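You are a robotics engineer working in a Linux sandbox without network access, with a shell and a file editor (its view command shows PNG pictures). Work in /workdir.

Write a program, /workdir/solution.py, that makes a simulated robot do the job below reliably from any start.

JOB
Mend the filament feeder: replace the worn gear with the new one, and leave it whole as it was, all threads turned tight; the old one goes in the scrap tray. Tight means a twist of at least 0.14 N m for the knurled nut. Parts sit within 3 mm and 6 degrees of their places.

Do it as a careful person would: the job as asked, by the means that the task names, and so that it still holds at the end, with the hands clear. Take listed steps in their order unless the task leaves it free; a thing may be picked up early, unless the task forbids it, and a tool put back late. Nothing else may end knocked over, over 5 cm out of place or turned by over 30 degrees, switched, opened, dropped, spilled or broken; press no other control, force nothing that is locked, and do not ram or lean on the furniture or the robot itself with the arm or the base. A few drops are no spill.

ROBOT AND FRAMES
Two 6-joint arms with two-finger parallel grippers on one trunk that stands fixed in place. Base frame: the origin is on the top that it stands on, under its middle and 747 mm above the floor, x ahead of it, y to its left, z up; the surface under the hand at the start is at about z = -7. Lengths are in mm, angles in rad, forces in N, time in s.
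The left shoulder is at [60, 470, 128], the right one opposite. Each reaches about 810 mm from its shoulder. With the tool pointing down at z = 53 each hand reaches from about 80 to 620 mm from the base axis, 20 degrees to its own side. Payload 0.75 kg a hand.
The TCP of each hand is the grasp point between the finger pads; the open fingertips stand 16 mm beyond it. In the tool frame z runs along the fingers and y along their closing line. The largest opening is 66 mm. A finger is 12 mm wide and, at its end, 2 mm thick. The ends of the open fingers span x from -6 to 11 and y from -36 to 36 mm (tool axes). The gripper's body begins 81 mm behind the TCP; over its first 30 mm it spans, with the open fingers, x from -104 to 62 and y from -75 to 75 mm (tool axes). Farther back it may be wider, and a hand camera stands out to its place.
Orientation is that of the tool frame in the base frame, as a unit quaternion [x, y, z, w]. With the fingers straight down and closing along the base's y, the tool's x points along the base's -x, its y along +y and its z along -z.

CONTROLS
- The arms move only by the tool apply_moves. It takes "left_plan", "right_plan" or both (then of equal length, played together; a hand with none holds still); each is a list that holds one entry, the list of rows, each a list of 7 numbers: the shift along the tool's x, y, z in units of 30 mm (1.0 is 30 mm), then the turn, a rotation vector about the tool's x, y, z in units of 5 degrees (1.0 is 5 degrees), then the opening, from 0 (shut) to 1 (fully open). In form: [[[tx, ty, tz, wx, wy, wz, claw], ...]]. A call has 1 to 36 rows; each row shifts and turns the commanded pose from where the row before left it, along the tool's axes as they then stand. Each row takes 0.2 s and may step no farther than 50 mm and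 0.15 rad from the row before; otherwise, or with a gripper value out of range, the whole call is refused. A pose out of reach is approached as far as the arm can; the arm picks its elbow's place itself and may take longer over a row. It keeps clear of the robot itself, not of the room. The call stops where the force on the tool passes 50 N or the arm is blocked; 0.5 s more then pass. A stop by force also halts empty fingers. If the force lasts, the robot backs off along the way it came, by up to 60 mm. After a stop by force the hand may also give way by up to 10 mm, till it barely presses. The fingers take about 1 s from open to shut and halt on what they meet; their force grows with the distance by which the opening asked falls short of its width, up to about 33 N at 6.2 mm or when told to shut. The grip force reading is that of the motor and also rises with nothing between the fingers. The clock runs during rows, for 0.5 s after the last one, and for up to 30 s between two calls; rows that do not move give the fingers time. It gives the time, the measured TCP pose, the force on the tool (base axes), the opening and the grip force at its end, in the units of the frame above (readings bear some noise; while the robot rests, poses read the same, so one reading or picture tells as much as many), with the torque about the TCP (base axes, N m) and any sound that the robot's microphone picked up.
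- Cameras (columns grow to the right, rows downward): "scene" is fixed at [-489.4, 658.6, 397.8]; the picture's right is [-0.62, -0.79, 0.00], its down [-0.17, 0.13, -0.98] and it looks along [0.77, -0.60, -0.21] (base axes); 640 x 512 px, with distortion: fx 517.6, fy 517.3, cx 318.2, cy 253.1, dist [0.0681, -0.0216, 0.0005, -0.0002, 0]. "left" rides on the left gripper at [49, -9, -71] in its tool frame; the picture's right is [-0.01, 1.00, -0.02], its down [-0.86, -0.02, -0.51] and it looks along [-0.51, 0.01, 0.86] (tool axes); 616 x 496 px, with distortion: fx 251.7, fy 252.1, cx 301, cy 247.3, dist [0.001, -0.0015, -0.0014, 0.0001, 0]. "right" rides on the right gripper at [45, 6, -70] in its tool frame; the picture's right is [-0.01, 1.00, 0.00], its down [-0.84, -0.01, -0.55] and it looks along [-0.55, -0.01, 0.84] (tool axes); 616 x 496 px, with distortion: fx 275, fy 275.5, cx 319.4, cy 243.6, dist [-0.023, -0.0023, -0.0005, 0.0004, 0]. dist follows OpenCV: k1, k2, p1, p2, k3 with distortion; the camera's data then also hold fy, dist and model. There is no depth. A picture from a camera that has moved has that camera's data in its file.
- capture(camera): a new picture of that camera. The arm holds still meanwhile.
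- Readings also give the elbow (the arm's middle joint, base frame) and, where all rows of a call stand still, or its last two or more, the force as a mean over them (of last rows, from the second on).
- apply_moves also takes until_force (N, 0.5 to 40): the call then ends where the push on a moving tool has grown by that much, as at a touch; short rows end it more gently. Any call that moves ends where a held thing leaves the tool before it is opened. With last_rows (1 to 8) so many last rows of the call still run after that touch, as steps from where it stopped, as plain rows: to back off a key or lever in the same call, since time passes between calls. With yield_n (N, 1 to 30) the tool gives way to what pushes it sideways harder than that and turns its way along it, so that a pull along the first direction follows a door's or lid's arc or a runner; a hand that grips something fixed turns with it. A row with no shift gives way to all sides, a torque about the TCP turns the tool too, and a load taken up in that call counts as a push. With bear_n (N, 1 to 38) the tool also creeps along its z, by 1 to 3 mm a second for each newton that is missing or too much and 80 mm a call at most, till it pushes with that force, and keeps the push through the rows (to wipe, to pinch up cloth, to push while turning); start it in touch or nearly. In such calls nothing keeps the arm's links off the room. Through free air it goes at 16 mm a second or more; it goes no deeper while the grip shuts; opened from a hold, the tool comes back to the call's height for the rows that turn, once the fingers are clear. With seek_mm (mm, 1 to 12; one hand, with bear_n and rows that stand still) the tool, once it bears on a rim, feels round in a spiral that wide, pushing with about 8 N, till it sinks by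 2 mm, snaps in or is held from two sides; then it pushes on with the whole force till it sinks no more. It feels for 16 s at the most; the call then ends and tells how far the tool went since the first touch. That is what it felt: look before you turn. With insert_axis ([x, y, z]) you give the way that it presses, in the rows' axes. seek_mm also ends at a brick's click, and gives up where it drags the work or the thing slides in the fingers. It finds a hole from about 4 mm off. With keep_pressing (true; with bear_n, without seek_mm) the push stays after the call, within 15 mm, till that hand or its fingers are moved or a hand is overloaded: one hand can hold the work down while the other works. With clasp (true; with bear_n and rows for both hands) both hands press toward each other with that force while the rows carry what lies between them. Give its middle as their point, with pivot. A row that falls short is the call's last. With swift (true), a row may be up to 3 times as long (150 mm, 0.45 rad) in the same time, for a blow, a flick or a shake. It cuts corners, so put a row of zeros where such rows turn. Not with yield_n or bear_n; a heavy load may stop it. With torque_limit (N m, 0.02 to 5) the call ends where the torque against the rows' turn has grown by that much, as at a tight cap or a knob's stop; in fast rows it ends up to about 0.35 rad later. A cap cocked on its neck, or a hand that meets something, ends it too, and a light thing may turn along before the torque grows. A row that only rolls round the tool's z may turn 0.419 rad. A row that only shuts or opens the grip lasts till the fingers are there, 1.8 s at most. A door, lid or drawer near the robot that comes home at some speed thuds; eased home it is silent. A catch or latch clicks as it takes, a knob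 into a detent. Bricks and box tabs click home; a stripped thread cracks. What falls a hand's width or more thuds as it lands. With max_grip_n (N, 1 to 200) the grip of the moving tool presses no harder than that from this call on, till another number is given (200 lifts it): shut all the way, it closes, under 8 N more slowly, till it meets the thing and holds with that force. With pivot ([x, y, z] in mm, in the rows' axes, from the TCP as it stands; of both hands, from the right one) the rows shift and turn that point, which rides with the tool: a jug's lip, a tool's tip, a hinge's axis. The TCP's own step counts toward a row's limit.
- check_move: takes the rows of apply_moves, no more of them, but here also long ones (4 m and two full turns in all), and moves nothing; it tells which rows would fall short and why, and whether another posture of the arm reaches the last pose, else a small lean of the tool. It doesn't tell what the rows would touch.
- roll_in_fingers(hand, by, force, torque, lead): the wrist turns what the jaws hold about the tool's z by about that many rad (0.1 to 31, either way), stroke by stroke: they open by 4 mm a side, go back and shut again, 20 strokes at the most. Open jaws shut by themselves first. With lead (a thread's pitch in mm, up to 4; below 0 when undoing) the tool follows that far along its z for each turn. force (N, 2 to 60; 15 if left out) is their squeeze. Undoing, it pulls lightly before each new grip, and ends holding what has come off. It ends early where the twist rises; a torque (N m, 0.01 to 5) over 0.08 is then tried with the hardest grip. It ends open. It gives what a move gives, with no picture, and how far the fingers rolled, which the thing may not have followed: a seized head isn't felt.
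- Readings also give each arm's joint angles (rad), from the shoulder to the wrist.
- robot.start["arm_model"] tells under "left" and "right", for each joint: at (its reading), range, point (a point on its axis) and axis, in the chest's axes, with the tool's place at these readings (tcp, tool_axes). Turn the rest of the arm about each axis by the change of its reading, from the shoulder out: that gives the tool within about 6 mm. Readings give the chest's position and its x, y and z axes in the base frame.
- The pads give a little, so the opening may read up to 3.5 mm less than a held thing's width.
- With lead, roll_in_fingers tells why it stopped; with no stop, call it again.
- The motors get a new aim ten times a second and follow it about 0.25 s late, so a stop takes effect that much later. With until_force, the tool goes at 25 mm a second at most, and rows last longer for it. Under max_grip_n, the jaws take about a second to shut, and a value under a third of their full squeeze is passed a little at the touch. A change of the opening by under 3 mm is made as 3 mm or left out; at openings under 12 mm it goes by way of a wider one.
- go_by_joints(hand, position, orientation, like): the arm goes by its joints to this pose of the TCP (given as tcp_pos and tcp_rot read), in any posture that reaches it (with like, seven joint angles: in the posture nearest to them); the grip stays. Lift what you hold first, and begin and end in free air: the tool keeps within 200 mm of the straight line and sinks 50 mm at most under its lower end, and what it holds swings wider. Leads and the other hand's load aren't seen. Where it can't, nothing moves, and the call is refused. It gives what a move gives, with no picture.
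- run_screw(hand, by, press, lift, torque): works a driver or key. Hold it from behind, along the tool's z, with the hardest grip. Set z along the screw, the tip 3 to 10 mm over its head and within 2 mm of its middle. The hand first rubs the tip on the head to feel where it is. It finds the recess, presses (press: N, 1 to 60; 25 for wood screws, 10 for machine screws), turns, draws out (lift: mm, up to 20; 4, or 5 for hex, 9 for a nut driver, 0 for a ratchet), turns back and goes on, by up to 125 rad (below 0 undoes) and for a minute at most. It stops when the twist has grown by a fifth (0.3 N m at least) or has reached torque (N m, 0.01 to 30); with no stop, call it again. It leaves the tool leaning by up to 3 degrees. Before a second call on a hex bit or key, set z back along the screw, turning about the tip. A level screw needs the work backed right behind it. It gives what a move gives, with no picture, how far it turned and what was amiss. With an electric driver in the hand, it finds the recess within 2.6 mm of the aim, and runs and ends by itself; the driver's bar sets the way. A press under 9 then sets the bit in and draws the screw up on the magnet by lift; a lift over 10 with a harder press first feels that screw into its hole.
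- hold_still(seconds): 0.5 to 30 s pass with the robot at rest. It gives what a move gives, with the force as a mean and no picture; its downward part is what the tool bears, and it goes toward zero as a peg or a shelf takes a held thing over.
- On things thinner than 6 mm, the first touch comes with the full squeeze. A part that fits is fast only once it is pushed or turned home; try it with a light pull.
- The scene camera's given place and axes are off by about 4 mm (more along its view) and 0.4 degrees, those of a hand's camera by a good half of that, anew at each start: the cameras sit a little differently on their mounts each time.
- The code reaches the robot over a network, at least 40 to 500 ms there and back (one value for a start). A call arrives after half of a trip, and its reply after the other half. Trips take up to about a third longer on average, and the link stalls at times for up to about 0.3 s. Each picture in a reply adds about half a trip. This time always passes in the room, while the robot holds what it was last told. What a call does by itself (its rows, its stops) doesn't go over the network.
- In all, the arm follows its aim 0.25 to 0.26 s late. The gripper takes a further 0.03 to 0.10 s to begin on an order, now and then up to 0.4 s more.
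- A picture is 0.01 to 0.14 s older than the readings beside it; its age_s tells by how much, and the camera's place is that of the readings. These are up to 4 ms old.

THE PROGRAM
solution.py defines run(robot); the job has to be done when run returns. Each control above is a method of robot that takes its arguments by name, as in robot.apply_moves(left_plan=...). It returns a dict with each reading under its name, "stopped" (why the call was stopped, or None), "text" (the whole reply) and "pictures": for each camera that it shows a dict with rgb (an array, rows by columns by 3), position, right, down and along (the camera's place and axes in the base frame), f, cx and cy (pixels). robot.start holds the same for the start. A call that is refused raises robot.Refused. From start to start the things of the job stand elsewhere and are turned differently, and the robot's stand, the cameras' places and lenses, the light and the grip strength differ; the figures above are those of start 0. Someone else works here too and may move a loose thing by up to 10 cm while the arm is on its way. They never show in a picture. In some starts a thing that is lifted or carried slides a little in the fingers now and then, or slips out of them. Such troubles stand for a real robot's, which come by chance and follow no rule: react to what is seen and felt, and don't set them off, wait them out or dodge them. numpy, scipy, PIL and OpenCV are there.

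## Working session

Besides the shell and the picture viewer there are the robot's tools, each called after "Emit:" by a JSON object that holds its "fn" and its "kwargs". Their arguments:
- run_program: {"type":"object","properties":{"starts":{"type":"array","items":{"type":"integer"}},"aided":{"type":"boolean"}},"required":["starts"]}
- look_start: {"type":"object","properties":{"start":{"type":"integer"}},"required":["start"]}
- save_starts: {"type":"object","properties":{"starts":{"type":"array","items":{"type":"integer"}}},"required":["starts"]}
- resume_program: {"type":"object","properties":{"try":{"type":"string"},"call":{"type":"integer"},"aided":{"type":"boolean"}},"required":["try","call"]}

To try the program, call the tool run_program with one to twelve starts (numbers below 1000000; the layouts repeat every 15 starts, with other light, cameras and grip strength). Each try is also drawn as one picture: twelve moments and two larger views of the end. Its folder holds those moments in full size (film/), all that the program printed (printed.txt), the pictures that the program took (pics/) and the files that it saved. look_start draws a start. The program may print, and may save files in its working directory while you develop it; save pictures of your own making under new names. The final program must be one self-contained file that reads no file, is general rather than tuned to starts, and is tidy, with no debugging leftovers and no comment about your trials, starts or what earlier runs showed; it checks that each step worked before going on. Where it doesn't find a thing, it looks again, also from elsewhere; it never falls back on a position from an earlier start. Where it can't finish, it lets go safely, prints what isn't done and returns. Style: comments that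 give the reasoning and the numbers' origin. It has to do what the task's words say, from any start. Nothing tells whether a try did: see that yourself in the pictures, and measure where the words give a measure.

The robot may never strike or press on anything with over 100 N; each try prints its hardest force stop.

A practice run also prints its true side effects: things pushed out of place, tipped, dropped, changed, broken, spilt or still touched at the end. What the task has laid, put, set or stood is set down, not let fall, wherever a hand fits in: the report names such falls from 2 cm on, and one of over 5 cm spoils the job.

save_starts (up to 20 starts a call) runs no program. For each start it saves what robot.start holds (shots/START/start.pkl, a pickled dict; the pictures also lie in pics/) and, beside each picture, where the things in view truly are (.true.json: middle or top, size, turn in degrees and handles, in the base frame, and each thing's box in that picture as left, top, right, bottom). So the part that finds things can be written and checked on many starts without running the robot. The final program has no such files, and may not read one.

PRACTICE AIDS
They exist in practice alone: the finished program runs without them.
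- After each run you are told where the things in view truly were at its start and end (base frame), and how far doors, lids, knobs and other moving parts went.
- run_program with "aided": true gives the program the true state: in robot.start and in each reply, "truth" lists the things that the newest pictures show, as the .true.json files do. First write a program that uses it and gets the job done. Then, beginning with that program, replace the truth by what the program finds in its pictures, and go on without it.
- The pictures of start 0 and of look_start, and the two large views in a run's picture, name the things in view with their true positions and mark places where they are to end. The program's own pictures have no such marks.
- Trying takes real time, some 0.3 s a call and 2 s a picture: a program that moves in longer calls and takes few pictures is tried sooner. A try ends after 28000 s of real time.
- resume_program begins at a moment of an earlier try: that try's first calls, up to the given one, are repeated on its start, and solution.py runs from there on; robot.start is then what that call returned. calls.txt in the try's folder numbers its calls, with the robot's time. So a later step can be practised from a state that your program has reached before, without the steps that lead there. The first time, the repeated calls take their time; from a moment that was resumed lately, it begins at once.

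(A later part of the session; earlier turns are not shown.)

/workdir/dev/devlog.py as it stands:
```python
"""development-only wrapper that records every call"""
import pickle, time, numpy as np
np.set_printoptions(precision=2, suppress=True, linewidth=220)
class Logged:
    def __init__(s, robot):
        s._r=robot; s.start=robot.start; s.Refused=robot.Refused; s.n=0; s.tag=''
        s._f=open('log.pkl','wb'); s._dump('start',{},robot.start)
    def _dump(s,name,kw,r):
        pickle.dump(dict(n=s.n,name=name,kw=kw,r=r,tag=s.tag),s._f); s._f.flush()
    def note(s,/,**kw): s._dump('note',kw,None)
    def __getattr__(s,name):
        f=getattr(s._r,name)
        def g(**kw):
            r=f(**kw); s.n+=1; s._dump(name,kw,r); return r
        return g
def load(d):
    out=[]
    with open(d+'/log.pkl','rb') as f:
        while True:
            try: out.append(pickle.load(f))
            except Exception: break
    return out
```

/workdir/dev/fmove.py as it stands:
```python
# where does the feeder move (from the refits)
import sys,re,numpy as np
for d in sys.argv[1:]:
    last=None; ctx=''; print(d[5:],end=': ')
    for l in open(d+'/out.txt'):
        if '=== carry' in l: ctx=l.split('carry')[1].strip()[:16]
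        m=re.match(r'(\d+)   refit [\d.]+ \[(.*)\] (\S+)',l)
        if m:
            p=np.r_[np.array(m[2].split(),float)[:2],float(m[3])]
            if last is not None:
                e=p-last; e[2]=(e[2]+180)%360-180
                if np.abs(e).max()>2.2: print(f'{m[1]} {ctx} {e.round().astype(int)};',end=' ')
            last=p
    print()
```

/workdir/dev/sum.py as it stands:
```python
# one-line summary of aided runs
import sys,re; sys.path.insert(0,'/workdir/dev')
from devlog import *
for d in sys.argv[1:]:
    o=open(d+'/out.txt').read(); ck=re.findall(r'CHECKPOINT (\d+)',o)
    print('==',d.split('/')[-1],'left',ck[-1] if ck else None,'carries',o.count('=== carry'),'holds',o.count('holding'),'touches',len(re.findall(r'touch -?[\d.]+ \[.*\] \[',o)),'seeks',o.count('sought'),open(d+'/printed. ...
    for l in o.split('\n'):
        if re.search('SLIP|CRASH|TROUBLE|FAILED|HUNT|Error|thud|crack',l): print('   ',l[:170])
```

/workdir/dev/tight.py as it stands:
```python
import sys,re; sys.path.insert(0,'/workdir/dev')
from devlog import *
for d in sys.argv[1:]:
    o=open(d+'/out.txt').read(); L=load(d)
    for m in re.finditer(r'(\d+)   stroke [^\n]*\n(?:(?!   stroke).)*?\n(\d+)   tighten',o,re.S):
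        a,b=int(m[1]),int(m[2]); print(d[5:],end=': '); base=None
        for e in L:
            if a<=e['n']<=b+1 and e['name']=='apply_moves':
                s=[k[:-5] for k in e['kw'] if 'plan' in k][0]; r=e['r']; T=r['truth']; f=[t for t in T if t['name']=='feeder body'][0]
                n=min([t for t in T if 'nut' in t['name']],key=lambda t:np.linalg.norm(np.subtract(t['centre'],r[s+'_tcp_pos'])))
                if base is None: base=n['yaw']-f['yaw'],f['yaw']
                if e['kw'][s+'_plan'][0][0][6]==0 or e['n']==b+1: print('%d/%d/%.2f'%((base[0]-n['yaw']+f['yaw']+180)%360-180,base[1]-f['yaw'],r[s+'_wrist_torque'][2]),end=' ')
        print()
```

Emit:
{"fn": "run_program", "kwargs": {"starts": [6,10,11,13,14,4,0,2], "aided": true}}

```text
start 6: the program ran to its end; ended at 1257 s after 738 calls; force stops 0; side effects: none; picture: runs/028_start6/film.png
truly, at the start (base frame, mm): feeder body middle [152.0, 5.0, 36.0], turned -24.0 degrees; idler bearing middle [137.0, 12.0, 47.0], turned -24.0 degrees; new gear middle [211.0, 192.0, 4.0], turned 82.0 degrees; feeder cover middle [152.0, 5.0, 66.0], turned -24.0 degrees; knurled nut middle [120.0, 19.0, 77.0], turned 121.0 degrees; knurled nut middle [185.0, -10.0, 76.0], turned -24.0 degrees; feed knob middle [154.0, 4.0, 79.0], turned -24.0 degrees; worn gear middle [154.0, 4.0, 51.0], turned -24.0 degrees; scrap tray top [271.0, -137.0, -6.0], turned -77.0 degrees; scrap tray middle [271.0, -137.0, 1.0], turned -77.0 degrees; parts tray middle [252.0, 219.0, -4.0], turned -80.0 degrees; leaflet middle [521.0, 61.0, 123.0], turned -72.0 degrees; clicker case middle [214.0, -410.0, 2.0], turned -23.0 degrees
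truly, at the end (base frame, mm): feeder body middle [146.0, -3.0, 36.0], turned -25.0 degrees; idler bearing middle [130.0, 4.0, 47.0], turned -25.0 degrees; new gear middle [148.0, -4.0, 51.0], turned 84.0 degrees; feeder cover middle [145.0, -3.0, 66.0], turned -25.0 degrees; knurled nut middle [113.0, 12.0, 76.0], turned 140.0 degrees; knurled nut middle [178.0, -18.0, 76.0], turned -45.0 degrees; feed knob middle [147.0, -4.0, 79.0], turned -25.0 degrees; worn gear middle [269.0, -140.0, 4.0], turned -121.0 degrees; scrap tray top [271.0, -137.0, -6.0], turned -77.0 degrees; clicker case middle [214.0, -410.0, 2.0], turned -23.0 degrees; toy crab middle [420.0, -507.0, 1.0], turned 41.0 degrees; parts tray middle [252.0, 219.0, -4.0], turned -80.0 degrees; scrap tray middle [271.0, -137.0, 1.0], turned -77.0 degrees

start 10: the program ran to its end; ended at 1206 s after 668 calls; force stops 0; side effects: none; picture: runs/028_start10/film.png
truly, at the start (base frame, mm): feeder body middle [120.0, -50.0, 42.0], turned -81.0 degrees; idler bearing middle [117.0, -32.0, 54.0], turned -81.0 degrees; new gear middle [263.0, 63.0, 8.0], turned 166.0 degrees; feeder cover middle [120.0, -50.0, 74.0], turned -81.0 degrees; knurled nut middle [114.0, -13.0, 84.0], turned 130.0 degrees; knurled nut middle [126.0, -87.0, 84.0], turned -81.0 degrees; feed knob middle [120.0, -52.0, 87.0], turned -81.0 degrees; worn gear middle [120.0, -52.0, 58.0], turned -81.0 degrees; scrap tray top [194.0, -273.0, -2.0], turned -124.0 degrees; parts tray middle [296.0, 121.0, -1.0], turned -78.0 degrees; leaflet middle [531.0, 25.0, 127.0], turned -89.0 degrees; scrap tray middle [194.0, -273.0, 4.0], turned -124.0 degrees; toy crab middle [391.0, -562.0, 6.0], turned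 48.0 degrees; clicker case middle [204.0, -576.0, 5.0], turned 39.0 degrees
truly, at the end (base frame, mm): feeder body middle [126.0, -44.0, 42.0], turned -89.0 degrees; idler bearing middle [125.0, -26.0, 54.0], turned -89.0 degrees; new gear middle [125.0, -46.0, 58.0], turned 137.0 degrees; feeder cover middle [126.0, -44.0, 73.0], turned -89.0 degrees; knurled nut middle [125.0, -6.0, 84.0], turned 70.0 degrees; knurled nut middle [126.0, -82.0, 84.0], turned 168.0 degrees; feed knob middle [126.0, -46.0, 87.0], turned -89.0 degrees; worn gear middle [194.0, -274.0, 8.0], turned -124.0 degrees; scrap tray top [194.0, -273.0, -2.0], turned -124.0 degrees; scrap tray middle [194.0, -273.0, 4.0], turned -124.0 degrees; toy crab middle [391.0, -562.0, 6.0], turned 48.0 degrees; clicker case middle [204.0, -576.0, 5.0], turned 39.0 degrees; parts tray middle [296.0, 121.0, -1.0], turned -78.0 degrees

start 11: the program ran to its end; ended at 1395 s after 743 calls; force stops 0; side effects: none; picture: runs/028_start11/film.png
truly, at the start (base frame, mm): feeder body middle [125.0, 65.0, 40.0], turned -83.0 degrees; idler bearing middle [123.0, 83.0, 52.0], turned -83.0 degrees; new gear middle [200.0, 232.0, 7.0], turned 151.0 degrees; feeder cover middle [125.0, 65.0, 71.0], turned -83.0 degrees; knurled nut middle [121.0, 102.0, 82.0], turned -83.0 degrees; knurled nut middle [130.0, 28.0, 82.0], turned 119.0 degrees; feed knob middle [126.0, 63.0, 85.0], turned -83.0 degrees; worn gear middle [126.0, 63.0, 56.0], turned -83.0 degrees; scrap tray top [265.0, -130.0, -3.0], turned -75.0 degrees; scrap tray middle [265.0, -130.0, 3.0], turned -75.0 degrees; leaflet middle [555.0, -18.0, 125.0], turned -89.0 degrees; parts tray middle [259.0, 266.0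, -2.0], turned -95.0 degrees; clicker case middle [190.0, -378.0, 4.0], turned -17.0 degrees
truly, at the end (base frame, mm): feeder body middle [124.0, 68.0, 40.0], turned -83.0 degrees; idler bearing middle [122.0, 86.0, 52.0], turned -83.0 degrees; new gear middle [125.0, 66.0, 56.0], turned 126.0 degrees; feeder cover middle [124.0, 68.0, 71.0], turned -83.0 degrees; knurled nut middle [120.0, 105.0, 82.0], turned 139.0 degrees; knurled nut middle [129.0, 31.0, 82.0], turned -7.0 degrees; feed knob middle [125.0, 66.0, 85.0], turned -83.0 degrees; worn gear middle [266.0, -128.0, 7.0], turned -120.0 degrees; scrap tray top [265.0, -130.0, -3.0], turned -75.0 degrees; clicker case middle [190.0, -378.0, 4.0], turned -17.0 degrees; toy crab middle [457.0, -389.0, 4.0], turned -22.0 degrees; parts tray middle [259.0, 266.0, -2.0], turned -95.0 degrees; scrap tray middle [265.0, -130.0, 3.0], turned -75.0 degrees

start 13: the program ran to its end; ended at 1432 s after 811 calls; force stops 0; side effects: none; picture: runs/028_start13/film.png
truly, at the start (base frame, mm): feeder body middle [145.0, -88.0, 43.0], turned 73.0 degrees; idler bearing middle [140.0, -106.0, 54.0], turned 73.0 degrees; feeder cover middle [145.0, -88.0, 74.0], turned 73.0 degrees; knurled nut middle [134.0, -124.0, 84.0], turned 73.0 degrees; knurled nut middle [156.0, -53.0, 84.0], turned 73.0 degrees; feed knob middle [146.0, -86.0, 88.0], turned 73.0 degrees; worn gear middle [146.0, -86.0, 58.0], turned 73.0 degrees; scrap tray top [236.0, 91.0, 0.0], turned 17.0 degrees; scrap tray middle [236.0, 91.0, 6.0], turned 17.0 degrees; clicker case middle [413.0, 305.0, 7.0], turned 151.0 degrees; parts tray middle [-32.0, -190.0, 1.0], turned 53.0 degrees
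truly, at the end (base frame, mm): feeder body middle [149.0, -94.0, 43.0], turned 72.0 degrees; idler bearing middle [143.0, -111.0, 54.0], turned 72.0 degrees; new gear middle [149.0, -92.0, 58.0], turned 12.0 degrees; feeder cover middle [149.0, -94.0, 74.0], turned 72.0 degrees; knurled nut middle [137.0, -129.0, 84.0], turned -149.0 degrees; knurled nut middle [160.0, -58.0, 84.0], turned -157.0 degrees; feed knob middle [149.0, -92.0, 88.0], turned 144.0 degrees; worn gear middle [236.0, 93.0, 10.0], turned 40.0 degrees; scrap tray top [236.0, 91.0, 0.0], turned 17.0 degrees; clicker case middle [413.0, 305.0, 7.0], turned 151.0 degrees; scrap tray middle [236.0, 91.0, 6.0], turned 17.0 degrees

start 14: the program ran to its end; ended at 1111 s after 677 calls; force stops 0; side effects: none; picture: runs/028_start14/film.png
truly, at the start (base frame, mm): feeder body middle [130.0, 58.0, 44.0], turned 78.0 degrees; new gear middle [157.0, -90.0, 13.0], turned -98.0 degrees; feeder cover middle [130.0, 58.0, 74.0], turned 78.0 degrees; knurled nut middle [122.0, 23.0, 84.0], turned -127.0 degrees; knurled nut middle [137.0, 92.0, 84.0], turned -19.0 degrees; feed knob middle [130.0, 60.0, 87.0], turned 78.0 degrees; worn gear middle [130.0, 60.0, 59.0], turned 78.0 degrees; scrap tray top [197.0, 280.0, 3.0], turned 94.0 degrees; clicker case middle [325.0, 522.0, 10.0], turned -172.0 degrees; scrap tray middle [197.0, 280.0, 9.0], turned 94.0 degrees
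truly, at the end (base frame, mm): feeder body middle [127.0, 55.0, 44.0], turned 78.0 degrees; new gear middle [127.0, 57.0, 59.0], turned -110.0 degrees; feeder cover middle [126.0, 55.0, 74.0], turned 78.0 degrees; knurled nut middle [120.0, 20.0, 83.0], turned -178.0 degrees; knurled nut middle [134.0, 90.0, 83.0], turned -119.0 degrees; feed knob middle [127.0, 57.0, 87.0], turned 76.0 degrees; worn gear middle [193.0, 282.0, 12.0], turned 124.0 degrees; scrap tray top [197.0, 280.0, 3.0], turned 94.0 degrees; clicker case middle [325.0, 522.0, 10.0], turned -172.0 degrees; scrap tray middle [197.0, 280.0, 9.0], turned 94.0 degrees; parts tray middle [105.0, -137.0, 4.0], turned 81.0 degrees

start 4: the program ran to its end; ended at 2006 s after 1031 calls; force stops 0; side effects: none; picture: runs/028_start4/film.png
truly, at the start (base frame, mm): feeder body middle [151.0, 99.0, 38.0], turned 81.0 degrees; idler bearing middle [148.0, 82.0, 49.0], turned 81.0 degrees; new gear middle [95.0, -96.0, 5.0], turned -50.0 degrees; feeder cover middle [151.0, 99.0, 69.0], turned 81.0 degrees; knurled nut middle [145.0, 63.0, 79.0], turned 81.0 degrees; knurled nut middle [156.0, 135.0, 79.0], turned -17.0 degrees; feed knob middle [151.0, 101.0, 82.0], turned 81.0 degrees; worn gear middle [151.0, 101.0, 53.0], turned 81.0 degrees; clicker case middle [169.0, 601.0, 3.0], turned 176.0 degrees; scrap tray middle [35.0, 276.0, 1.0], turned 98.0 degrees
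truly, at the end (base frame, mm): feeder body middle [138.0, 122.0, 38.0], turned 75.0 degrees; idler bearing middle [134.0, 105.0, 49.0], turned 75.0 degrees; new gear middle [139.0, 124.0, 53.0], turned -94.0 degrees; feeder cover middle [138.0, 122.0, 69.0], turned 75.0 degrees; knurled nut middle [129.0, 86.0, 79.0], turned -137.0 degrees; knurled nut middle [148.0, 157.0, 79.0], turned 178.0 degrees; feed knob middle [139.0, 124.0, 82.0], turned 74.0 degrees; worn gear middle [34.0, 274.0, 5.0], turned 82.0 degrees; scrap tray top [35.0, 276.0, -4.0], turned 98.0 degrees; clicker case middle [169.0, 601.0, 3.0], turned 176.0 degrees; scrap tray middle [35.0, 276.0, 1.0], turned 98.0 degrees

start 0: the program ran to its end; ended at 1212 s after 717 calls; force stops 0; side effects: none; picture: runs/028_start0/film.png
truly, at the start (base frame, mm): feeder body middle [145.0, -92.0, 40.0], turned -42.0 degrees; new gear middle [249.0, 65.0, 6.0], turned 90.0 degrees; feeder cover middle [145.0, -92.0, 71.0], turned -42.0 degrees; knurled nut middle [117.0, -66.0, 82.0], turned 49.0 degrees; knurled nut middle [173.0, -117.0, 83.0], turned 80.0 degrees; feed knob middle [146.0, -93.0, 85.0], turned -42.0 degrees; scrap tray top [232.0, -268.0, -3.0], turned -109.0 degrees; scrap tray middle [232.0, -268.0, 3.0], turned -109.0 degrees; leaflet middle [517.0, -178.0, 125.0], turned -84.0 degrees; toy crab middle [264.0, -610.0, 4.0], turned -18.0 degrees; clicker case middle [155.0, -606.0, 3.0], turned 39.0 degrees; parts tray middle [286.0, 99.0, -2.0], turned -87.0 degrees
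truly, at the end (base frame, mm): feeder body middle [142.0, -96.0, 40.0], turned -43.0 degrees; idler bearing middle [128.0, -84.0, 52.0], turned -43.0 degrees; new gear middle [143.0, -98.0, 56.0], turned 77.0 degrees; feeder cover middle [142.0, -96.0, 71.0], turned -43.0 degrees; knurled nut middle [114.0, -71.0, 82.0], turned -70.0 degrees; knurled nut middle [169.0, -122.0, 82.0], turned -14.0 degrees; feed knob middle [143.0, -97.0, 85.0], turned -43.0 degrees; worn gear middle [232.0, -267.0, 7.0], turned -124.0 degrees; scrap tray top [232.0, -268.0, -3.0], turned -109.0 degrees; scrap tray middle [232.0, -268.0, 3.0], turned -109.0 degrees; toy crab middle [264.0, -610.0, 4.0], turned -18.0 degrees; leaflet middle [517.0, -178.0, 125.0], turned -84.0 degrees; clicker case middle [155.0, -606.0, 3.0], turned 39.0 degrees; parts tray middle [286.0, 99.0, -2.0], turned -87.0 degrees

start 2: the program ran to its end; ended at 2280 s after 1160 calls; force stops 0; side effects: none; picture: runs/028_start2/film.png
truly, at the start (base frame, mm): feeder body middle [309.0, -21.0, 39.0], turned -59.0 degrees; idler bearing middle [300.0, -5.0, 50.0], turned -59.0 degrees; new gear middle [195.0, 129.0, 5.0], turned 31.0 degrees; feeder cover middle [309.0, -21.0, 70.0], turned -59.0 degrees; knurled nut middle [290.0, 11.0, 81.0], turned 74.0 degrees; knurled nut middle [329.0, -53.0, 80.0], turned -59.0 degrees; feed knob middle [310.0, -22.0, 84.0], turned -59.0 degrees; worn gear middle [310.0, -22.0, 54.0], turned -59.0 degrees; scrap tray top [165.0, -194.0, -5.0], turned -61.0 degrees; parts tray middle [235.0, 178.0, -4.0], turned -68.0 degrees; leaflet middle [534.0, 76.0, 124.0], turned -87.0 degrees; scrap tray middle [165.0, -194.0, 1.0], turned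 -61.0 degrees; clicker case middle [231.0, -470.0, 1.0], turned -3.0 degrees; toy crab middle [372.0, -492.0, 3.0], turned 38.0 degrees
truly, at the end (base frame, mm): feeder body middle [306.0, -16.0, 39.0], turned -67.0 degrees; idler bearing middle [298.0, 1.0, 50.0], turned -67.0 degrees; new gear middle [306.0, -18.0, 54.0], turned 9.0 degrees; feeder cover middle [306.0, -15.0, 70.0], turned -67.0 degrees; knurled nut middle [291.0, 18.0, 80.0], turned 83.0 degrees; knurled nut middle [320.0, -51.0, 80.0], turned -153.0 degrees; feed knob middle [306.0, -18.0, 84.0], turned -66.0 degrees; worn gear middle [165.0, -194.0, 5.0], turned -108.0 degrees; scrap tray top [165.0, -194.0, -5.0], turned -61.0 degrees; clicker case middle [231.0, -470.0, 1.0], turned -3.0 degrees; toy crab middle [372.0, -492.0, 3.0], turned 38.0 degrees; parts tray middle [235.0, 178.0, -4.0], turned -68.0 degrees; scrap tray middle [165.0, -194.0, 1.0], turned -61.0 degrees
```

```bash
cd /workdir && python dev/sum.py runs/028* && python dev/tight.py runs/028* | cut -c1-260 && python dev/fmove.py runs/028* | cut -c1-200 | head -60
```

```text
== 028_start0 left 0 carries 10 holds 0 touches 5 seeks 1 
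    37 HUNT new gear [288.94 103.35  -4.86]
== 028_start10 left 0 carries 10 holds 1 touches 5 seeks 1 
    37 HUNT new gear [299.72 123.93  -5.67]
== 028_start11 left 0 carries 11 holds 1 touches 5 seeks 0 
    37 HUNT new gear [257.36 264.64  -5.98]
== 028_start13 left 0 carries 12 holds 1 touches 5 seeks 0 
    37 HUNT new gear [ -31.49 -183.54   -2.17]
    748 HUNT knob [ 285.79 -140.29   -6.01]
== 028_start14 left 0 carries 10 holds 1 touches 5 seeks 1 
    37 HUNT new gear [ 105.29 -134.38    6.88]
== 028_start2 left 0 carries 11 holds 1 touches 6 seeks 3 
    37 HUNT new gear [241.13 175.28  -7.36]
== 028_start4 left 0 carries 17 holds 3 touches 9 seeks 4 
    37 HUNT new gear [  37.14 -134.17   -7.61]
    496 SLIP cover [147.69  93.1   99.49]
    507   refit FAILED 0.41
    510   refit FAILED 0.38
    510 HUNT cover [139.46  98.91  61.39]
== 028_start6 left 0 carries 10 holds 1 touches 5 seeks 0 
    37 HUNT new gear [250.25 221.94  -4.71]
028_start0: 0/0/-0.18 0/0/0.10 2/0/0.20 4/0/0.18 6/0/0.22 7/0/0.21 10/0/0.25 11/0/0.29 12/0/0.21 14/0/0.32 14/0/0.21 15/0/0.31 16/0/0.23 17/0/0.32 18/0/0.27 19/0/0.33 19/0/0.28 20/0/0.24 21/0/0.37 22/0/0.29 22/0/0.27 23/0/0.41 24/0/0.30 24/0/0.23 25/0/0.41 25/
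028_start0: 0/0/-0.11 0/0/0.15 2/0/0.17 4/0/0.16 6/0/0.20 9/0/0.21 11/0/0.23 13/0/0.27 14/0/0.30 15/0/0.24 16/0/0.32 16/0/0.27 17/0/0.26 17/0/0.25 17/0/0.21 18/0/0.17 18/0/0.19 18/0/0.13 18/0/0.10 18/0/0.09 18/0/-0.01 18/0/0.10 18/0/0.22 18/0/0.32 18/0/0.22 20
028_start10: 0/0/-0.14 0/0/0.12 2/0/0.18 4/0/0.24 6/0/0.27 8/0/0.25 11/0/0.29 11/0/0.26 12/0/0.31 13/0/0.27 15/0/0.30 15/0/0.27 16/0/0.32 17/0/0.32 17/0/0.25 18/0/0.35 19/0/0.29 19/0/0.29 19/0/0.04 
028_start10: 0/0/-0.11 0/0/0.11 3/0/0.11 5/0/0.16 7/0/0.20 9/0/0.28 10/0/0.16 11/0/0.22 14/0/0.28 14/0/0.17 16/0/0.32 16/0/0.24 18/0/0.34 18/0/0.27 20/0/0.32 20/0/0.27 21/1/0.34 21/1/0.31 22/1/0.22 22/2/0.34 -66/2/0.05 -66/2/0.04 -66/2/-0.16 -66/3/-0.09 -66/4/
028_start11: 0/0/-0.12 1/0/0.20 3/0/0.25 5/0/0.27 7/0/0.28 8/0/0.24 9/0/0.34 10/0/0.23 12/0/0.31 12/0/0.30 12/0/0.19 13/0/0.33 14/0/0.30 14/0/0.26 16/0/0.35 16/0/0.29 17/0/0.23 18/0/0.35 18/0/0.31 19/0/0.26 20/0/0.41 20/0/0.33 21/0/0.29 21/0/0.03 
028_start11: 0/0/-0.10 0/0/0.12 1/0/0.17 3/0/0.20 5/0/0.24 7/0/0.21 9/0/0.24 11/0/0.25 12/0/0.24 14/0/0.25 16/0/0.30 16/0/0.21 18/0/0.32 18/0/0.25 19/0/0.35 20/0/0.27 21/0/0.40 21/0/0.29 22/0/0.25 23/0/0.38 23/0/0.23 25/0/0.37 25/0/0.30 25/0/0.26 26/0/0.40 27/
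028_start13: 0/0/-0.13 0/0/0.14 2/0/0.20 5/0/0.15 7/0/0.26 9/0/0.25 11/0/0.27 13/0/0.32 13/0/0.27 15/0/0.32 16/0/0.23 17/0/0.38 17/0/0.32 18/0/0.30 18/0/0.04 
028_start13: 0/0/-0.22 0/0/0.11 2/0/0.20 4/0/0.18 6/0/0.24 9/0/0.23 11/0/0.33 11/0/0.24 13/0/0.31 13/0/0.27 15/0/0.33 15/0/0.25 17/0/0.33 17/0/0.29 18/0/0.27 19/0/0.39 20/0/0.31 20/0/0.30 20/0/0.02 
028_start14: 0/0/-0.11 1/0/0.10 3/0/0.10 5/0/0.13 7/0/0.20 9/0/0.16 10/0/0.21 13/0/0.22 14/0/0.26 16/0/0.24 18/0/0.24 20/0/0.30 20/0/0.22 21/0/0.34 21/0/0.24 23/0/0.30 24/0/0.23 25/0/0.31 25/0/0.27 27/0/0.31 27/0/0.26 29/0/0.35 29/0/0.28 29/0/0.26 30/0/0.39 31
028_start14: 0/0/-0.12 1/0/0.13 3/0/0.16 4/0/0.16 6/0/0.17 8/0/0.20 10/0/0.17 12/0/0.27 14/0/0.28 14/0/0.21 15/0/0.25 17/0/0.27 19/0/0.34 19/0/0.21 21/0/0.34 21/0/0.31 21/0/0.23 23/0/0.34 23/0/0.25 25/0/0.35 25/0/0.27 27/0/0.34 27/0/0.29 27/0/0.24 28/0/0.39 28
028_start2: 0/0/-0.15 -1/0/0.11 2/0/0.22 4/0/0.20 5/0/0.28 6/0/0.23 8/0/0.24 9/0/0.28 10/0/0.19 11/0/0.32 12/0/0.21 13/0/0.31 14/0/0.21 15/0/0.36 16/0/0.22 17/0/0.40 17/0/0.25 18/0/0.37 19/0/0.24 20/0/0.41 21/0/0.26 21/0/0.36 22/0/0.21 22/0/0.38 23/0/0.25 24/0
028_start2: 0/0/-0.07 1/0/0.08 2/0/0.10 5/0/0.14 6/0/0.12 6/0/0.11 6/0/0.13 6/0/0.05 6/0/-0.01 6/0/0.07 6/0/0.13 7/0/0.16 9/0/0.17 10/0/0.20 12/0/0.24 14/0/0.28 14/0/0.12 16/0/0.22 18/0/0.22 19/0/0.29 20/0/0.20 21/0/0.33 22/0/0.17 22/0/0.33 23/0/0.22 24/0/0.35
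028_start2: 0/0/-0.30 0/0/0.09 0/0/0.17 0/0/0.14 0/0/0.10 0/0/0.05 0/0/0.00 0/0/-0.01 0/0/0.04 0/0/0.14 0/0/0.23 0/0/0.35 1/0/0.24 1/0/0.44 2/0/0.31 2/0/0.23 3/0/0.42 3/0/0.40 4/0/0.26 3/1/0.49 4/1/0.32 4/1/0.26 5/1/0.40 5/1/0.32 6/1/0.25 6/1/0.42 7/1/0.34 7/1
028_start4: 0/0/-0.13 0/0/0.17 0/0/0.05 1/0/0.04 0/0/-0.08 0/0/0.07 1/0/0.09 2/0/0.14 4/0/0.17 6/0/0.15 7/0/0.23 9/0/0.20 11/0/0.22 13/0/0.29 13/0/0.24 14/1/0.27 16/1/0.25 17/2/0.30 17/2/0.24 18/3/0.27 -57/3/-0.04 -57/3/-0.02 19/3/0.16 19/3/0.12 19/3/-0.05 19/
028_start4: 0/0/-0.13 1/0/0.16 2/0/0.14 5/0/0.15 7/0/0.24 9/0/0.24 11/0/0.25 11/0/0.20 11/0/0.20 11/0/0.17 12/0/0.10 12/0/0.10 12/0/0.08 12/0/0.10 12/0/0.02 12/0/0.01 12/0/0.11 12/0/0.22 13/1/0.22 15/1/0.29 16/1/0.19 16/2/0.25 17/2/0.03 17/3/0.06 17/3/0.17 17/
028_start6: 0/0/-0.13 0/0/0.15 2/0/0.18 4/0/0.23 6/0/0.21 8/0/0.25 10/0/0.22 13/0/0.25 14/0/0.28 15/0/0.24 16/0/0.32 17/0/0.28 17/0/0.20 18/0/0.35 19/0/0.29 19/0/0.20 20/0/0.33 21/0/0.33 21/0/0.22 23/0/0.40 23/0/0.29 23/0/0.22 23/1/0.39 24/1/0.31 24/1/0.28 24/
028_start6: 0/0/-0.08 0/0/0.18 2/0/0.17 3/1/0.18 5/1/0.22 7/1/0.21 10/1/0.24 12/1/0.25 14/1/0.29 14/1/0.26 16/1/0.32 16/1/0.26 18/1/0.37 18/1/0.29 19/1/0.25 20/1/0.35 21/1/0.31 21/1/0.27 22/1/0.37 23/1/0.33 23/1/0.28 23/1/0.01 
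028_start0: 
028_start10: 603 second nut on th [ 4  5 -3]; 
028_start11: 
028_start13: 
028_start14: 542 second nut on th [ 0 -2  0]; 
028_start2: 284 second nut aside [-1  2  0]; 1060 second nut on th [-2  6 -1]; 
028_start4: 501 cover on the fee [-9  1 -1]; 566 cover on the fee [1 5 0]; 575 cover on the fee [-1  2  0]; 
028_start6: 
```

```bash
cd /workdir && awk '$1>=470 && $1<=720' runs/028_start4/out.txt | grep -v "settle\|refit 0\." | cut -c1-170 | head -120
```

```text
474   touch -6.58 [  0.36  -0.59 -35.03] [-0.1  1.2  1.5]
477   down 0.1 [0.5 1.2 2.4]
481   on peg new gear 0.65 [ 0.08 -0.32  0.68]
481 CHECKPOINT 5
481 === carry cover on the feeder 0
481   plan 0.02 left 0.0 180 180 [147.34  96.55  61.13] t 850.3
486   locate cover 12 0.64 0.72 [221.57 232.81 -11.03] [ 0.06  0.22 -0.08]
488   locate cover 12 0.63 0.73 [221.45 232.9  -11.1 ] [-0.12  0.09 -0.07]
490   grip True 33.7 [ 2.76  0.   17.38]
494   in hand cover 0.01 0.69 [ 0.62  0.14  3.88 -0.08 -1.01 -0.17] [ 3.29  0.15 21.27]
496     ! left stopped in row 4 (left hand): the held thing left the tool; the commanded pose is now the measured one {}
496 SLIP cover [147.69  93.1   99.49]
504   on peg cover 0.33 [-0.46  0.03  1.83]
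507   refit FAILED 0.41
510   refit FAILED 0.38
510 HUNT cover [139.46  98.91  61.39]
513   guess cover 0.43 [137.97  98.91  69.08]
522   identify cover 0 [138.05 100.13  68.58] -95.38 [(80, 0), (78, 0), (77, 0), (76, 0)]
522 === carry cover on the feeder 0
522   no plan
522   plan 0.56 left 0.0 0 300 [265.   -15.   -11.66] t 1049.0
525   locate cover 12 0.32 0.5 [138.18  99.76  66.1 ] [ 0.14 -0.37 -2.48]
527   locate cover 12 0.34 0.51 [138.24  99.    64.44] [ 0.06 -0.77 -1.65]
529   grip True 34.0 [ 2.02  0.   18.15]
534   in hand cover 0.01 0.44 [-1.34  1.02  1.21  0.01 -0.34  0.89] [ 0.64  1.02 19.36]
537   set down -5.06 [-3.6  8.1 -0.7]
541   locate cover 8 0.54 0.67 [265.11 -15.96 -14.23] [-1.43 -0.06  0.91]
541 === carry cover on the feeder 0
541   plan 5.12 right -0.26 0 0 [139.46  98.91  61.39] t 961.4
546   locate cover 12 0.44 0.67 [265.61 -18.52 -11.45] [ 0.5  -2.55  2.79]
549   locate cover 12 0.58 0.65 [265.28 -18.76 -11.61] [-0.32 -0.24 -0.16]
551   grip True 33.7 [ 4.26  0.   18.33]
555   in hand cover 0.01 0.68 [-0.39 -0.05  0.16 -0.11  0.08 -0.2 ] [ 3.88 -0.04 18.48]
559   touch 3.18 [  0.72   0.67 -18.92] [-0.5 -6.5 -3.5]
561   sought 3.29 [ -7.07  -2.18 -19.14] [-0.3 -3.4 -2.3]
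566   in hand cover 0.01 0.68 [-0.1  -0.01 -0.24 -0.03  0.69  0.03] [ 3.86 -0.05 18.22]
570   touch 2.5 [ -0.76  -0.32 -18.28] [-0.5 -4.6 -0.7]
572   sought 2.04 [ -1.82  -0.77 -17.94] [ 1.8  8.9 -2.4]
575   in hand cover 0.01 0.66 [-0.19  0.   -0.32  0.1   2.23  0.06] [ 3.92 -0.05 17.82]
582   touch 1.82 [  0.28   0.17 -17.57] [-0.7 -5.4 -0.3]
584   sought 4.25 [ -3.18  -0.85 -20.13] [-1.1 -0.1 -2.3]
590   in hand cover 0.01 0.66 [ 1.02  0.06  3.2   0.14  0.32 -0.04] [ 4.97 -0.01 21.  ]
600   touch 2.33 [  0.72   0.35 -18.07] [-0.7 -4.9 -3.1]
602   sought 0.19 [  2.64   0.92 -16.  ] [ 1.2  7.9 -0.9]
603   down 16.21 [0.5 4.3 3.2]
609   in hand cover 0.01 0.66 [-0.27 -0.09  0.02 -0.01  2.41 -0.02] [ 5.07 -0.1  20.89]
612   set down 0.76 [-1.7 -1.3  0.9]
630   identify cover 0 [266.78  -9.53 -11.22] -119.77 [(179, 0), (162, 0)]
630 === carry cover on the feeder 0
630   plan 0.8 left 0.0 180 180 [139.65 106.27  61.32] t 1094.4
635   locate cover 12 0.53 0.67 [265.88  -7.15 -14.12] [-0.89  2.38 -2.9 ]
639   locate cover 12 0.59 0.66 [265.87  -6.73 -14.13] [-0.01  0.42 -0.  ]
642   grip True 33.7 [ 1.51  0.   18.2 ]
646   in hand cover 0.01 0.73 [ 0.21  0.1  -0.22  0.02  0.1   0.08] [ 1.73  0.09 17.98]
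651   touch -3.38 [  0.26  -0.33 -12.38] [ 0.8 -0.9  2.4]
653   down 1.33 [ 1.4 -0.7  0.8]
657   on peg cover 0.71 [-0.   -0.03  0.43]
657 CHECKPOINT 4
657 === carry first nut on the feeder 0
657   plan 0.0 left 0 45 195 [143.82 141.47  68.31] t 1389.8
662   locate first nut 12 0.57 0.71 [175.88 -49.53 -14.17] [-0.16  0.14 -0.25]
664   locate first nut 12 0.64 0.72 [175.81 -49.37 -14.27] [-0.08  0.17 -0.1 ]
667   grip True 18.4 [-0.11  0.   20.25]
671   in hand first nut 0.01 0.69 [-0.4   0.02 -0.08 -0.01  0.07 -0.  ] [-0.5   0.02 20.18]
678   touch -4.05 [-0.14  0.32 -4.02] [0.  0.  4.1]
684   on peg first nut 0.74 [ 0.22 -0.11  2.53]
689   on peg first nut 0.73 [ 0.56 -0.17  3.84]
692   grip True 19.0 [ 0.7   0.   20.78]
693   stroke 3.84 2.69 0.04
697   on peg first nut 0.74 [ 0.59 -0.05  3.11]
701   grip True 18.7 [-0.55  0.   21.  ]
702   stroke 3.11 2.69 0.01
706   on peg first nut 0.73 [ 0.59 -0.18  2.62]
710   grip True 19.4 [-0.02  0.   19.13]
711   stroke 2.62 2.7 -0.01
715   on peg first nut 0.74 [ 0.55 -0.24  2.07]
717   grip True 19.4 [ 0.27  0.   18.99]
718   stroke 2.07 2.69 0.02
```

```bash
cd /workdir && (awk '$1>=40 && $1<=130' runs/028_start13/out.txt | grep -v "settle\|refit 0\." | cut -c1-170 | head -50; echo ...; awk '$1>=735' runs/028_start13/out.txt | grep -v "settle\|refit 0\." | cut -c1-170 | head -60)
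```

```text
41   guess new gear 0.83 [  12.07 -187.33   -4.17]
55   identify new gear 0 [  11.79 -187.65   -0.76] -0.0 [(70, 0), (69, 0), (25, 90)]
55 CHECKPOINT 11
55 === carry knob aside 0
55   plan 0.03 right 0.0 0 60 [ 285.   -140.     -6.17] t 119.3
59   on peg knob 0.63 [-0.15 -0.11 -0.  ]
63   on peg knob 0.63 [-0.01 -0.02 -0.37]
65   grip True 26.4 [ 1.67  0.   17.78]
66     pull 4 [ 0.01 -0.09 -0.04] [-0.3 -1.  -8.1]
67     pull 6 [ 0.32 -0.05 -0.02] [  1.2   4.9 -11.2]
68     pull 8 [ 0.31 -0.05 -0.03] [  0.7   0.6 -15.8]
69     pull 9 [ 0.39 -0.12 -0.03] [  0.4   0.2 -15.1]
69   draw knob -0.03 [  0.4   0.2 -15.1] 
70   hold 9.34 [35.   19.44 60.49] [ 1.25  0.37  2.13 -0.78 -0.6  -1.13]
72   swung [ 0.91 -0.55  2.54 -1.3  -0.73 -0.81] [ 0.91 -0.56  2.54 -1.29 -0.73 -0.81] None
80   holding [34.04 22.73 52.04] [  1.2 -17.4  26.8]
81     pull 10 [ 0.06 -0.13 -0.08] [ -1.1   0.3 -16.5]
82     ! right  {'heard': 'pop'}
82     pull 12 [0.09 0.39 5.39] [-1.8 -4.1 -6. ]
82   draw knob 5.39 [-1.8 -4.1 -6. ] pop
83   along 0.03
88   swung [ 0.26 -0.33  1.66  0.02  1.84  0.22] [ 0.25 -0.33  1.65  0.03  1.85  0.22] None
95   in hand knob 0.01 0.54 [-0.13 -0.21  0.63 -0.06  0.11 -0.  ] [ 1.55 -0.2  18.41]
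98   set down 0.62 [ 0.1 -0.4  2.5]
102   locate knob 8 0.45 0.59 [ 285.79 -140.29   -6.01] [ 0.02  0.11 -0.29]
102 CHECKPOINT 10
102 === carry first nut aside 0
102   plan 0.3 right 0 0 60 [295.   -75.    -5.46] t 204.8
106   on peg first nut 0.69 [ 0.04  0.05 -0.17]
108   on peg first nut 0.65 [ 0.02  0.05 -0.07]
114   on peg first nut 0.71 [0.15 0.11 0.55]
116   grip True 19.2 [-0.68  0.   20.23]
123   on peg first nut 0.69 [0.12 0.03 1.04]
127   grip True 20.0 [ 0.12  0.   19.9 ]
...
748   identify knob 0 [ 285.79 -140.29   -6.01] 60.01 []
748 HUNT knob [ 285.79 -140.29   -6.01]
752   guess knob 0.6 [332.73 -95.31  -3.76]
766   identify knob 0 [334.41 -95.34  -5.56] -0.0 [(46, 0), (29, 180)]
766 === carry knob on the feeder 0
766   plan 0.08 right 0.0 45 45 [149.66 -91.91  78.81] t 1352.8
771   locate knob 12 0.42 0.59 [334.22 -95.62  -6.05] [-0.19 -0.27 -0.49]
773   locate knob 12 0.44 0.58 [334.24 -95.77  -5.73] [ 0.02 -0.15  0.32]
775   grip True 25.8 [ 1.    0.   18.39]
779   in hand knob 0.01 0.64 [-0.07 -0.17  0.32 -0.01  0.13  0.  ] [ 0.95 -0.17 18.71]
785   touch -5.15 [-1.03 -0.48 -4.86] [1.5 0.9 2.9]
787   down -0.24 [-0.7 -0.2  4.1]
791   on peg knob 0.66 [-0.25  0.01  0.5 ]
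796   press 8 [-1.57 -2.05  0.38] [ 0.3 -2.4 10.9] 
797   press 12 [-1.55 -2.    0.47] [-0.7 -2.8 15.8] 
798   press 16 [-1.55 -2.04  0.61] [-0.7 -4.5 19. ] 
799   press 20 [-1.57 -2.05  1.16] [ 1.1  2.1 23.3] 
800     ! right  {'heard': 'snap'}
800   press 24 [-1.93 -2.42  1.7 ] [ 0.2 -1.1 31.8] snap
802 CHECKPOINT 1
806   on peg cover 0.48 [ 0.1  -0.37  0.06]
806   on peg first nut 0.68 [-0.23 -0.08  0.89]
806   on peg second nut 0.71 [-0.04  0.04 -0.49]
806   on peg knob 0.74 [-0.22  0.09 -0.25]
810   tray 0.83 [0. 0.] [-0.49  0.44  0.01  0.    0.01]
810   locate worn gear 8 0.72 0.76 [237.02  93.54  -2.81] [-0.35  0.1   0.09]
810 CHECKPOINT 0
```

```bash
cd /workdir && cat dev/tr.py dev/lib.py | head -70; awk '$1>=551 && $1<=604' runs/028_start4/out.txt | grep  "settle\|refit 0\." | cut -c1-170; python dev/tr.py runs/028_start4 551 604 cover 2>&1 | cut -c1-220 | head -60
```

```text
# truth track of named things: tr.py run from to name...
import sys; sys.path.insert(0,'/workdir/dev')
from devlog import *
last={}
for e in load(sys.argv[1]):
    if int(sys.argv[2])<=e['n']<=int(sys.argv[3]) and e['r']:
        for w in sys.argv[4:]:
            cur=sorted((tuple(int(v) for v in t['centre']),int(t['yaw']),t['tilt']) for t in e['r'].get('truth',[]) if w in t['name'] and 'centre' in t)
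            new=[c for c in cur if c not in last.get(w,[])]
            if new: print(e['n'],w,*new,end='; '); last[w]=cur+last.get(w,[])[:2]
print()
import glob as _g, sys, pickle, json, time
for _f in sorted(_g.glob('/workdir/src/*.py')): exec(compile(open(_f).read(),_f,'exec'))
sys.path.insert(0,'/workdir/dev')
from devlog import *
exec(open('/workdir/dev/viz.py').read())
exec(open('/workdir/dev/hooks.py').read())
555   refit 0.74 [139.53  99.82 -12.9 ] 82.19
558     settle 2 [-0.32  0.04 -0.27]
566   refit 0.71 [140.07 104.57 -13.72] 81.85
569     settle 2 [ 0.31 -0.03 -0.83]
575   refit 0.66 [139.51 106.77 -13.22] 81.56
581     settle 5 [-0.24  0.52 -0.13]
590   refit 0.76 [139.65 106.27 -11.73] 81.48
599     settle 8 [-0.37 -0.28  1.6 ]
551 cover ((269, -15, -4), 120, 0); 552 cover ((268, -19, 112), 120, 1); 553 cover ((144, 99, 125), -98, 0); 554 cover ((141, 102, 100), -98, 1); 556 cover ((144, 102, 85), -99, 1); 557 cover ((143, 103, 85), -98, 1); 55
```

```bash
cd /workdir && python dev/tr.py runs/028_start4 551 604 cover "feeder body" | fold -w 220; cat dev/viz.py
```

```text
551 cover ((269, -15, -4), 120, 0); 551 feeder body ((143, 101, 38), 81, 0); 552 cover ((268, -19, 112), 120, 1); 553 cover ((144, 99, 125), -98, 0); 554 cover ((141, 102, 100), -98, 1); 556 cover ((144, 102, 85), -99, 1
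); 557 cover ((143, 103, 85), -98, 1); 558 cover ((143, 102, 86), -98, 1); 559 cover ((143, 102, 87), -98, 1); 560 cover ((143, 105, 85), -99, 0); 560 feeder body ((143, 104, 38), 81, 0); 561 cover ((142, 110, 87), -98, 
1); 561 feeder body ((143, 105, 38), 81, 0); 562 cover ((141, 116, 99), -98, 2); 563 cover ((141, 116, 111), -98, 2); 564 cover ((140, 102, 112), -98, 2); 567 cover ((145, 107, 87), -98, 0); 568 cover ((144, 108, 85), -9
9, 0); 569 cover ((143, 107, 85), -98, 0); 570 cover ((143, 108, 85), -98, 0); 571 cover ((144, 110, 85), -99, 0); 571 feeder body ((143, 109, 38), 81, 0); 572 cover ((143, 109, 85), -99, 0); 572 feeder body ((143, 108, 
38), 81, 0); 573 cover ((142, 109, 101), -98, 1); 574 cover ((141, 111, 106), -98, 0); 576 cover ((141, 110, 88), -99, 0); 577 cover ((142, 111, 85), -99, 0); 578 cover ((143, 110, 85), -99, 0); 581 cover ((143, 109, 85)
, -99, 1); 582 cover ((143, 109, 85), -99, 0); 583 cover ((142, 110, 85), -98, 1); 584 cover ((143, 113, 87), -98, 1); 585 cover ((143, 118, 99), -99, 2); 586 cover ((143, 119, 117), -99, 2); 587 cover ((140, 109, 128), 
-98, 4); 588 cover ((140, 110, 120), -98, 5); 589 cover ((142, 109, 94), -99, 4); 591 cover ((144, 110, 85), -99, 0); 597 cover ((144, 109, 85), -99, 0); 598 cover ((144, 109, 85), -99, 1); 599 cover ((143, 110, 85), -99
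, 1); 600 cover ((143, 109, 87), -99, 1); 601 cover ((143, 107, 85), -98, 1); 601 feeder body ((143, 106, 38), 83, 0); 602 cover ((143, 107, 85), -99, 1); 602 feeder body ((143, 105, 38), 83, 0); 603 cover ((144, 110, 85
), -99, 1); 604 cover ((144, 106, 93), -99, 1); 
def draw(v,items,crop=None,sc=2,gam=0.7,mask=False,text=None):
    im=(255*(v.rgb/255.)**gam).astype(np.uint8)
    if mask: im[v.hidden]=im[v.hidden]//2+np.array([60,0,0],np.uint8)
    if crop is not None and len(crop)==3:
        u,w=np.clip(v.pixels(np.array(crop[0],float)),[crop[1],crop[2]],v.size-[crop[1],crop[2]]).astype(int); crop=(u-crop[1],w-crop[2],u+crop[1],w+crop[2])
    l,t,r,b=crop or (0,0,im.shape[1],im.shape[0])
    im=cv2.resize(im[t:b,l:r],None,fx=sc,fy=sc,interpolation=cv2.INTER_CUBIC if sc>=1 else cv2.INTER_AREA)
    for (sh,M),col in zip(items,[(0,255,0),(255,0,255),(0,255,255),(255,0,0)]*3):
        for p in Edges(v,sh,M).pixels:
            q=(p-[l,t]+0.5)*sc-0.5
            cv2.circle(im,(int(round(q[0])),int(round(q[1]))),1 if sc>1.2 else 0,col,-1)
    if text: cv2.putText(im,text,(3,14),0,.5,(0,0,0),3); cv2.putText(im,text,(3,14),0,.5,(0,255,255),1)
    return im
def save(ims,cols,out='/tmp/a.png'):
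    h=max(i.shape[0] for i in ims); w=max(i.shape[1] for i in ims)
    W=np.zeros((h*((len(ims)+cols-1)//cols),w*cols,3),np.uint8)
    for i,im in enumerate(ims): W[i//cols*h:i//cols*h+im.shape[0],i%cols*w:i%cols*w+im.shape[1]]=im
    cv2.imwrite(out,W[...,::-1])
class Fake:
    def __init__(s,start): s.start=start
def looks(run):
    L=load(run); out=[]
    for e,n in zip(L,L[1:]):
        if e['name']=='capture' and n['name']=='note' and 'camera' in n['kw']:
            k=n['kw']; v=View(list(e['r']['pictures'].values())[0],k['camera']); v.hidden=v.outline(fingers(round(k['opening']),75),k['tool'])
            v.k=k; v.tag=e['tag']; v.n=e['n']; v.truth=e['r'].get('truth'); out.append(v)
    return out
def sv(n):
    S=pickle.load(open(f'/tmp/sv{n}.pkl','rb')); V=[]
    for d in S['views']: v=View.__new__(View); vars(v).update(d); V.append(v)
    b=Bench(); b.resize(S['s']); b.feeder=S['F']; return b,V,S
def mapim(b,V,extra=()):
    g=np.stack(np.meshgrid(np.arange(-200,520,2.5),np.arange(-440,440,2.5)),-1); c=np.dstack([g,np.full(g.shape[:2],b.table)]); im=np.zeros((*g.shape[:2],3)); best=np.full(g.shape[:2],1e9)
    for v in V:
        p=v.pixels(c); d=norm(g-v.camera[:2,3],axis=2)/v.camera[2,3]**2; m=v.shows(p)&(d<best); im[m]=v.colours(p)[m]; best[m]=d[m]
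    im=(255*(im.clip(0,255)/255)**.8).astype(np.uint8); P=lambda p:np.round((np.array(p)[...,:2]-[-200,-440])/2.5).astype(np.int32)
    if hasattr(b,'room'):
        r=cv2.resize(b.room,None,fx=2,fy=2)
        for t,col in((3,(0,255,0)),(40,(255,255,255))): cv2.drawContours(im,cv2.findContours((r>t).astype(np.uint8),cv2.RETR_LIST,1)[0],-1,col,1)
        for t in(b.scrap_tray,b.parts_tray): cv2.polylines(im,[P(apply(t.frame,level(rectangle(*t.size),0)))],True,(255,0,255),1)
    for p,r in extra: cv2.circle(im,tuple(P(p).tolist()),int(r/2.5),(0,255,255),1)
    return np.ascontiguousarray(im.transpose(1,0,2)[::-1,::-1])
def replay(run,n,log={}):
    """repair state from the last checkpoint before call n (or the first), and the view of capture n"""
    import glob,re
    cks=sorted(int(re.findall(r'ck(\d+)',f)[0]) for f in glob.glob(f'/workdir/runs/{run}/ck*.pkl'))
    rp,_=restore(None,f'{run}/ck{max([c for c in cks if c<=n] or cks[:1])}.pkl')
    if run not in log: log.clear(); log[run]={e['n']:e for e in load('/workdir/runs/'+run) if e['name']!='note'}
    L=log[run]
    while L[n]['name']!='capture': n-=1
    side=L[n]['kw']['camera']; a=[a for a in rp.arms if a.side==side][0]; m=n
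    while side+'_joint angles' not in L[m]['r']: m-=1
    a.take_in(L[m]['r']); v=a.view_of(L[n]['r']['pictures'][side],a.joints,a.opening); v.truth=L[n]['r'].get('truth'); v.n=n
    return rp,a,v
def loud():
    class N: n=''
    _OUT[0]=sys.stdout; _R[0]=N
```

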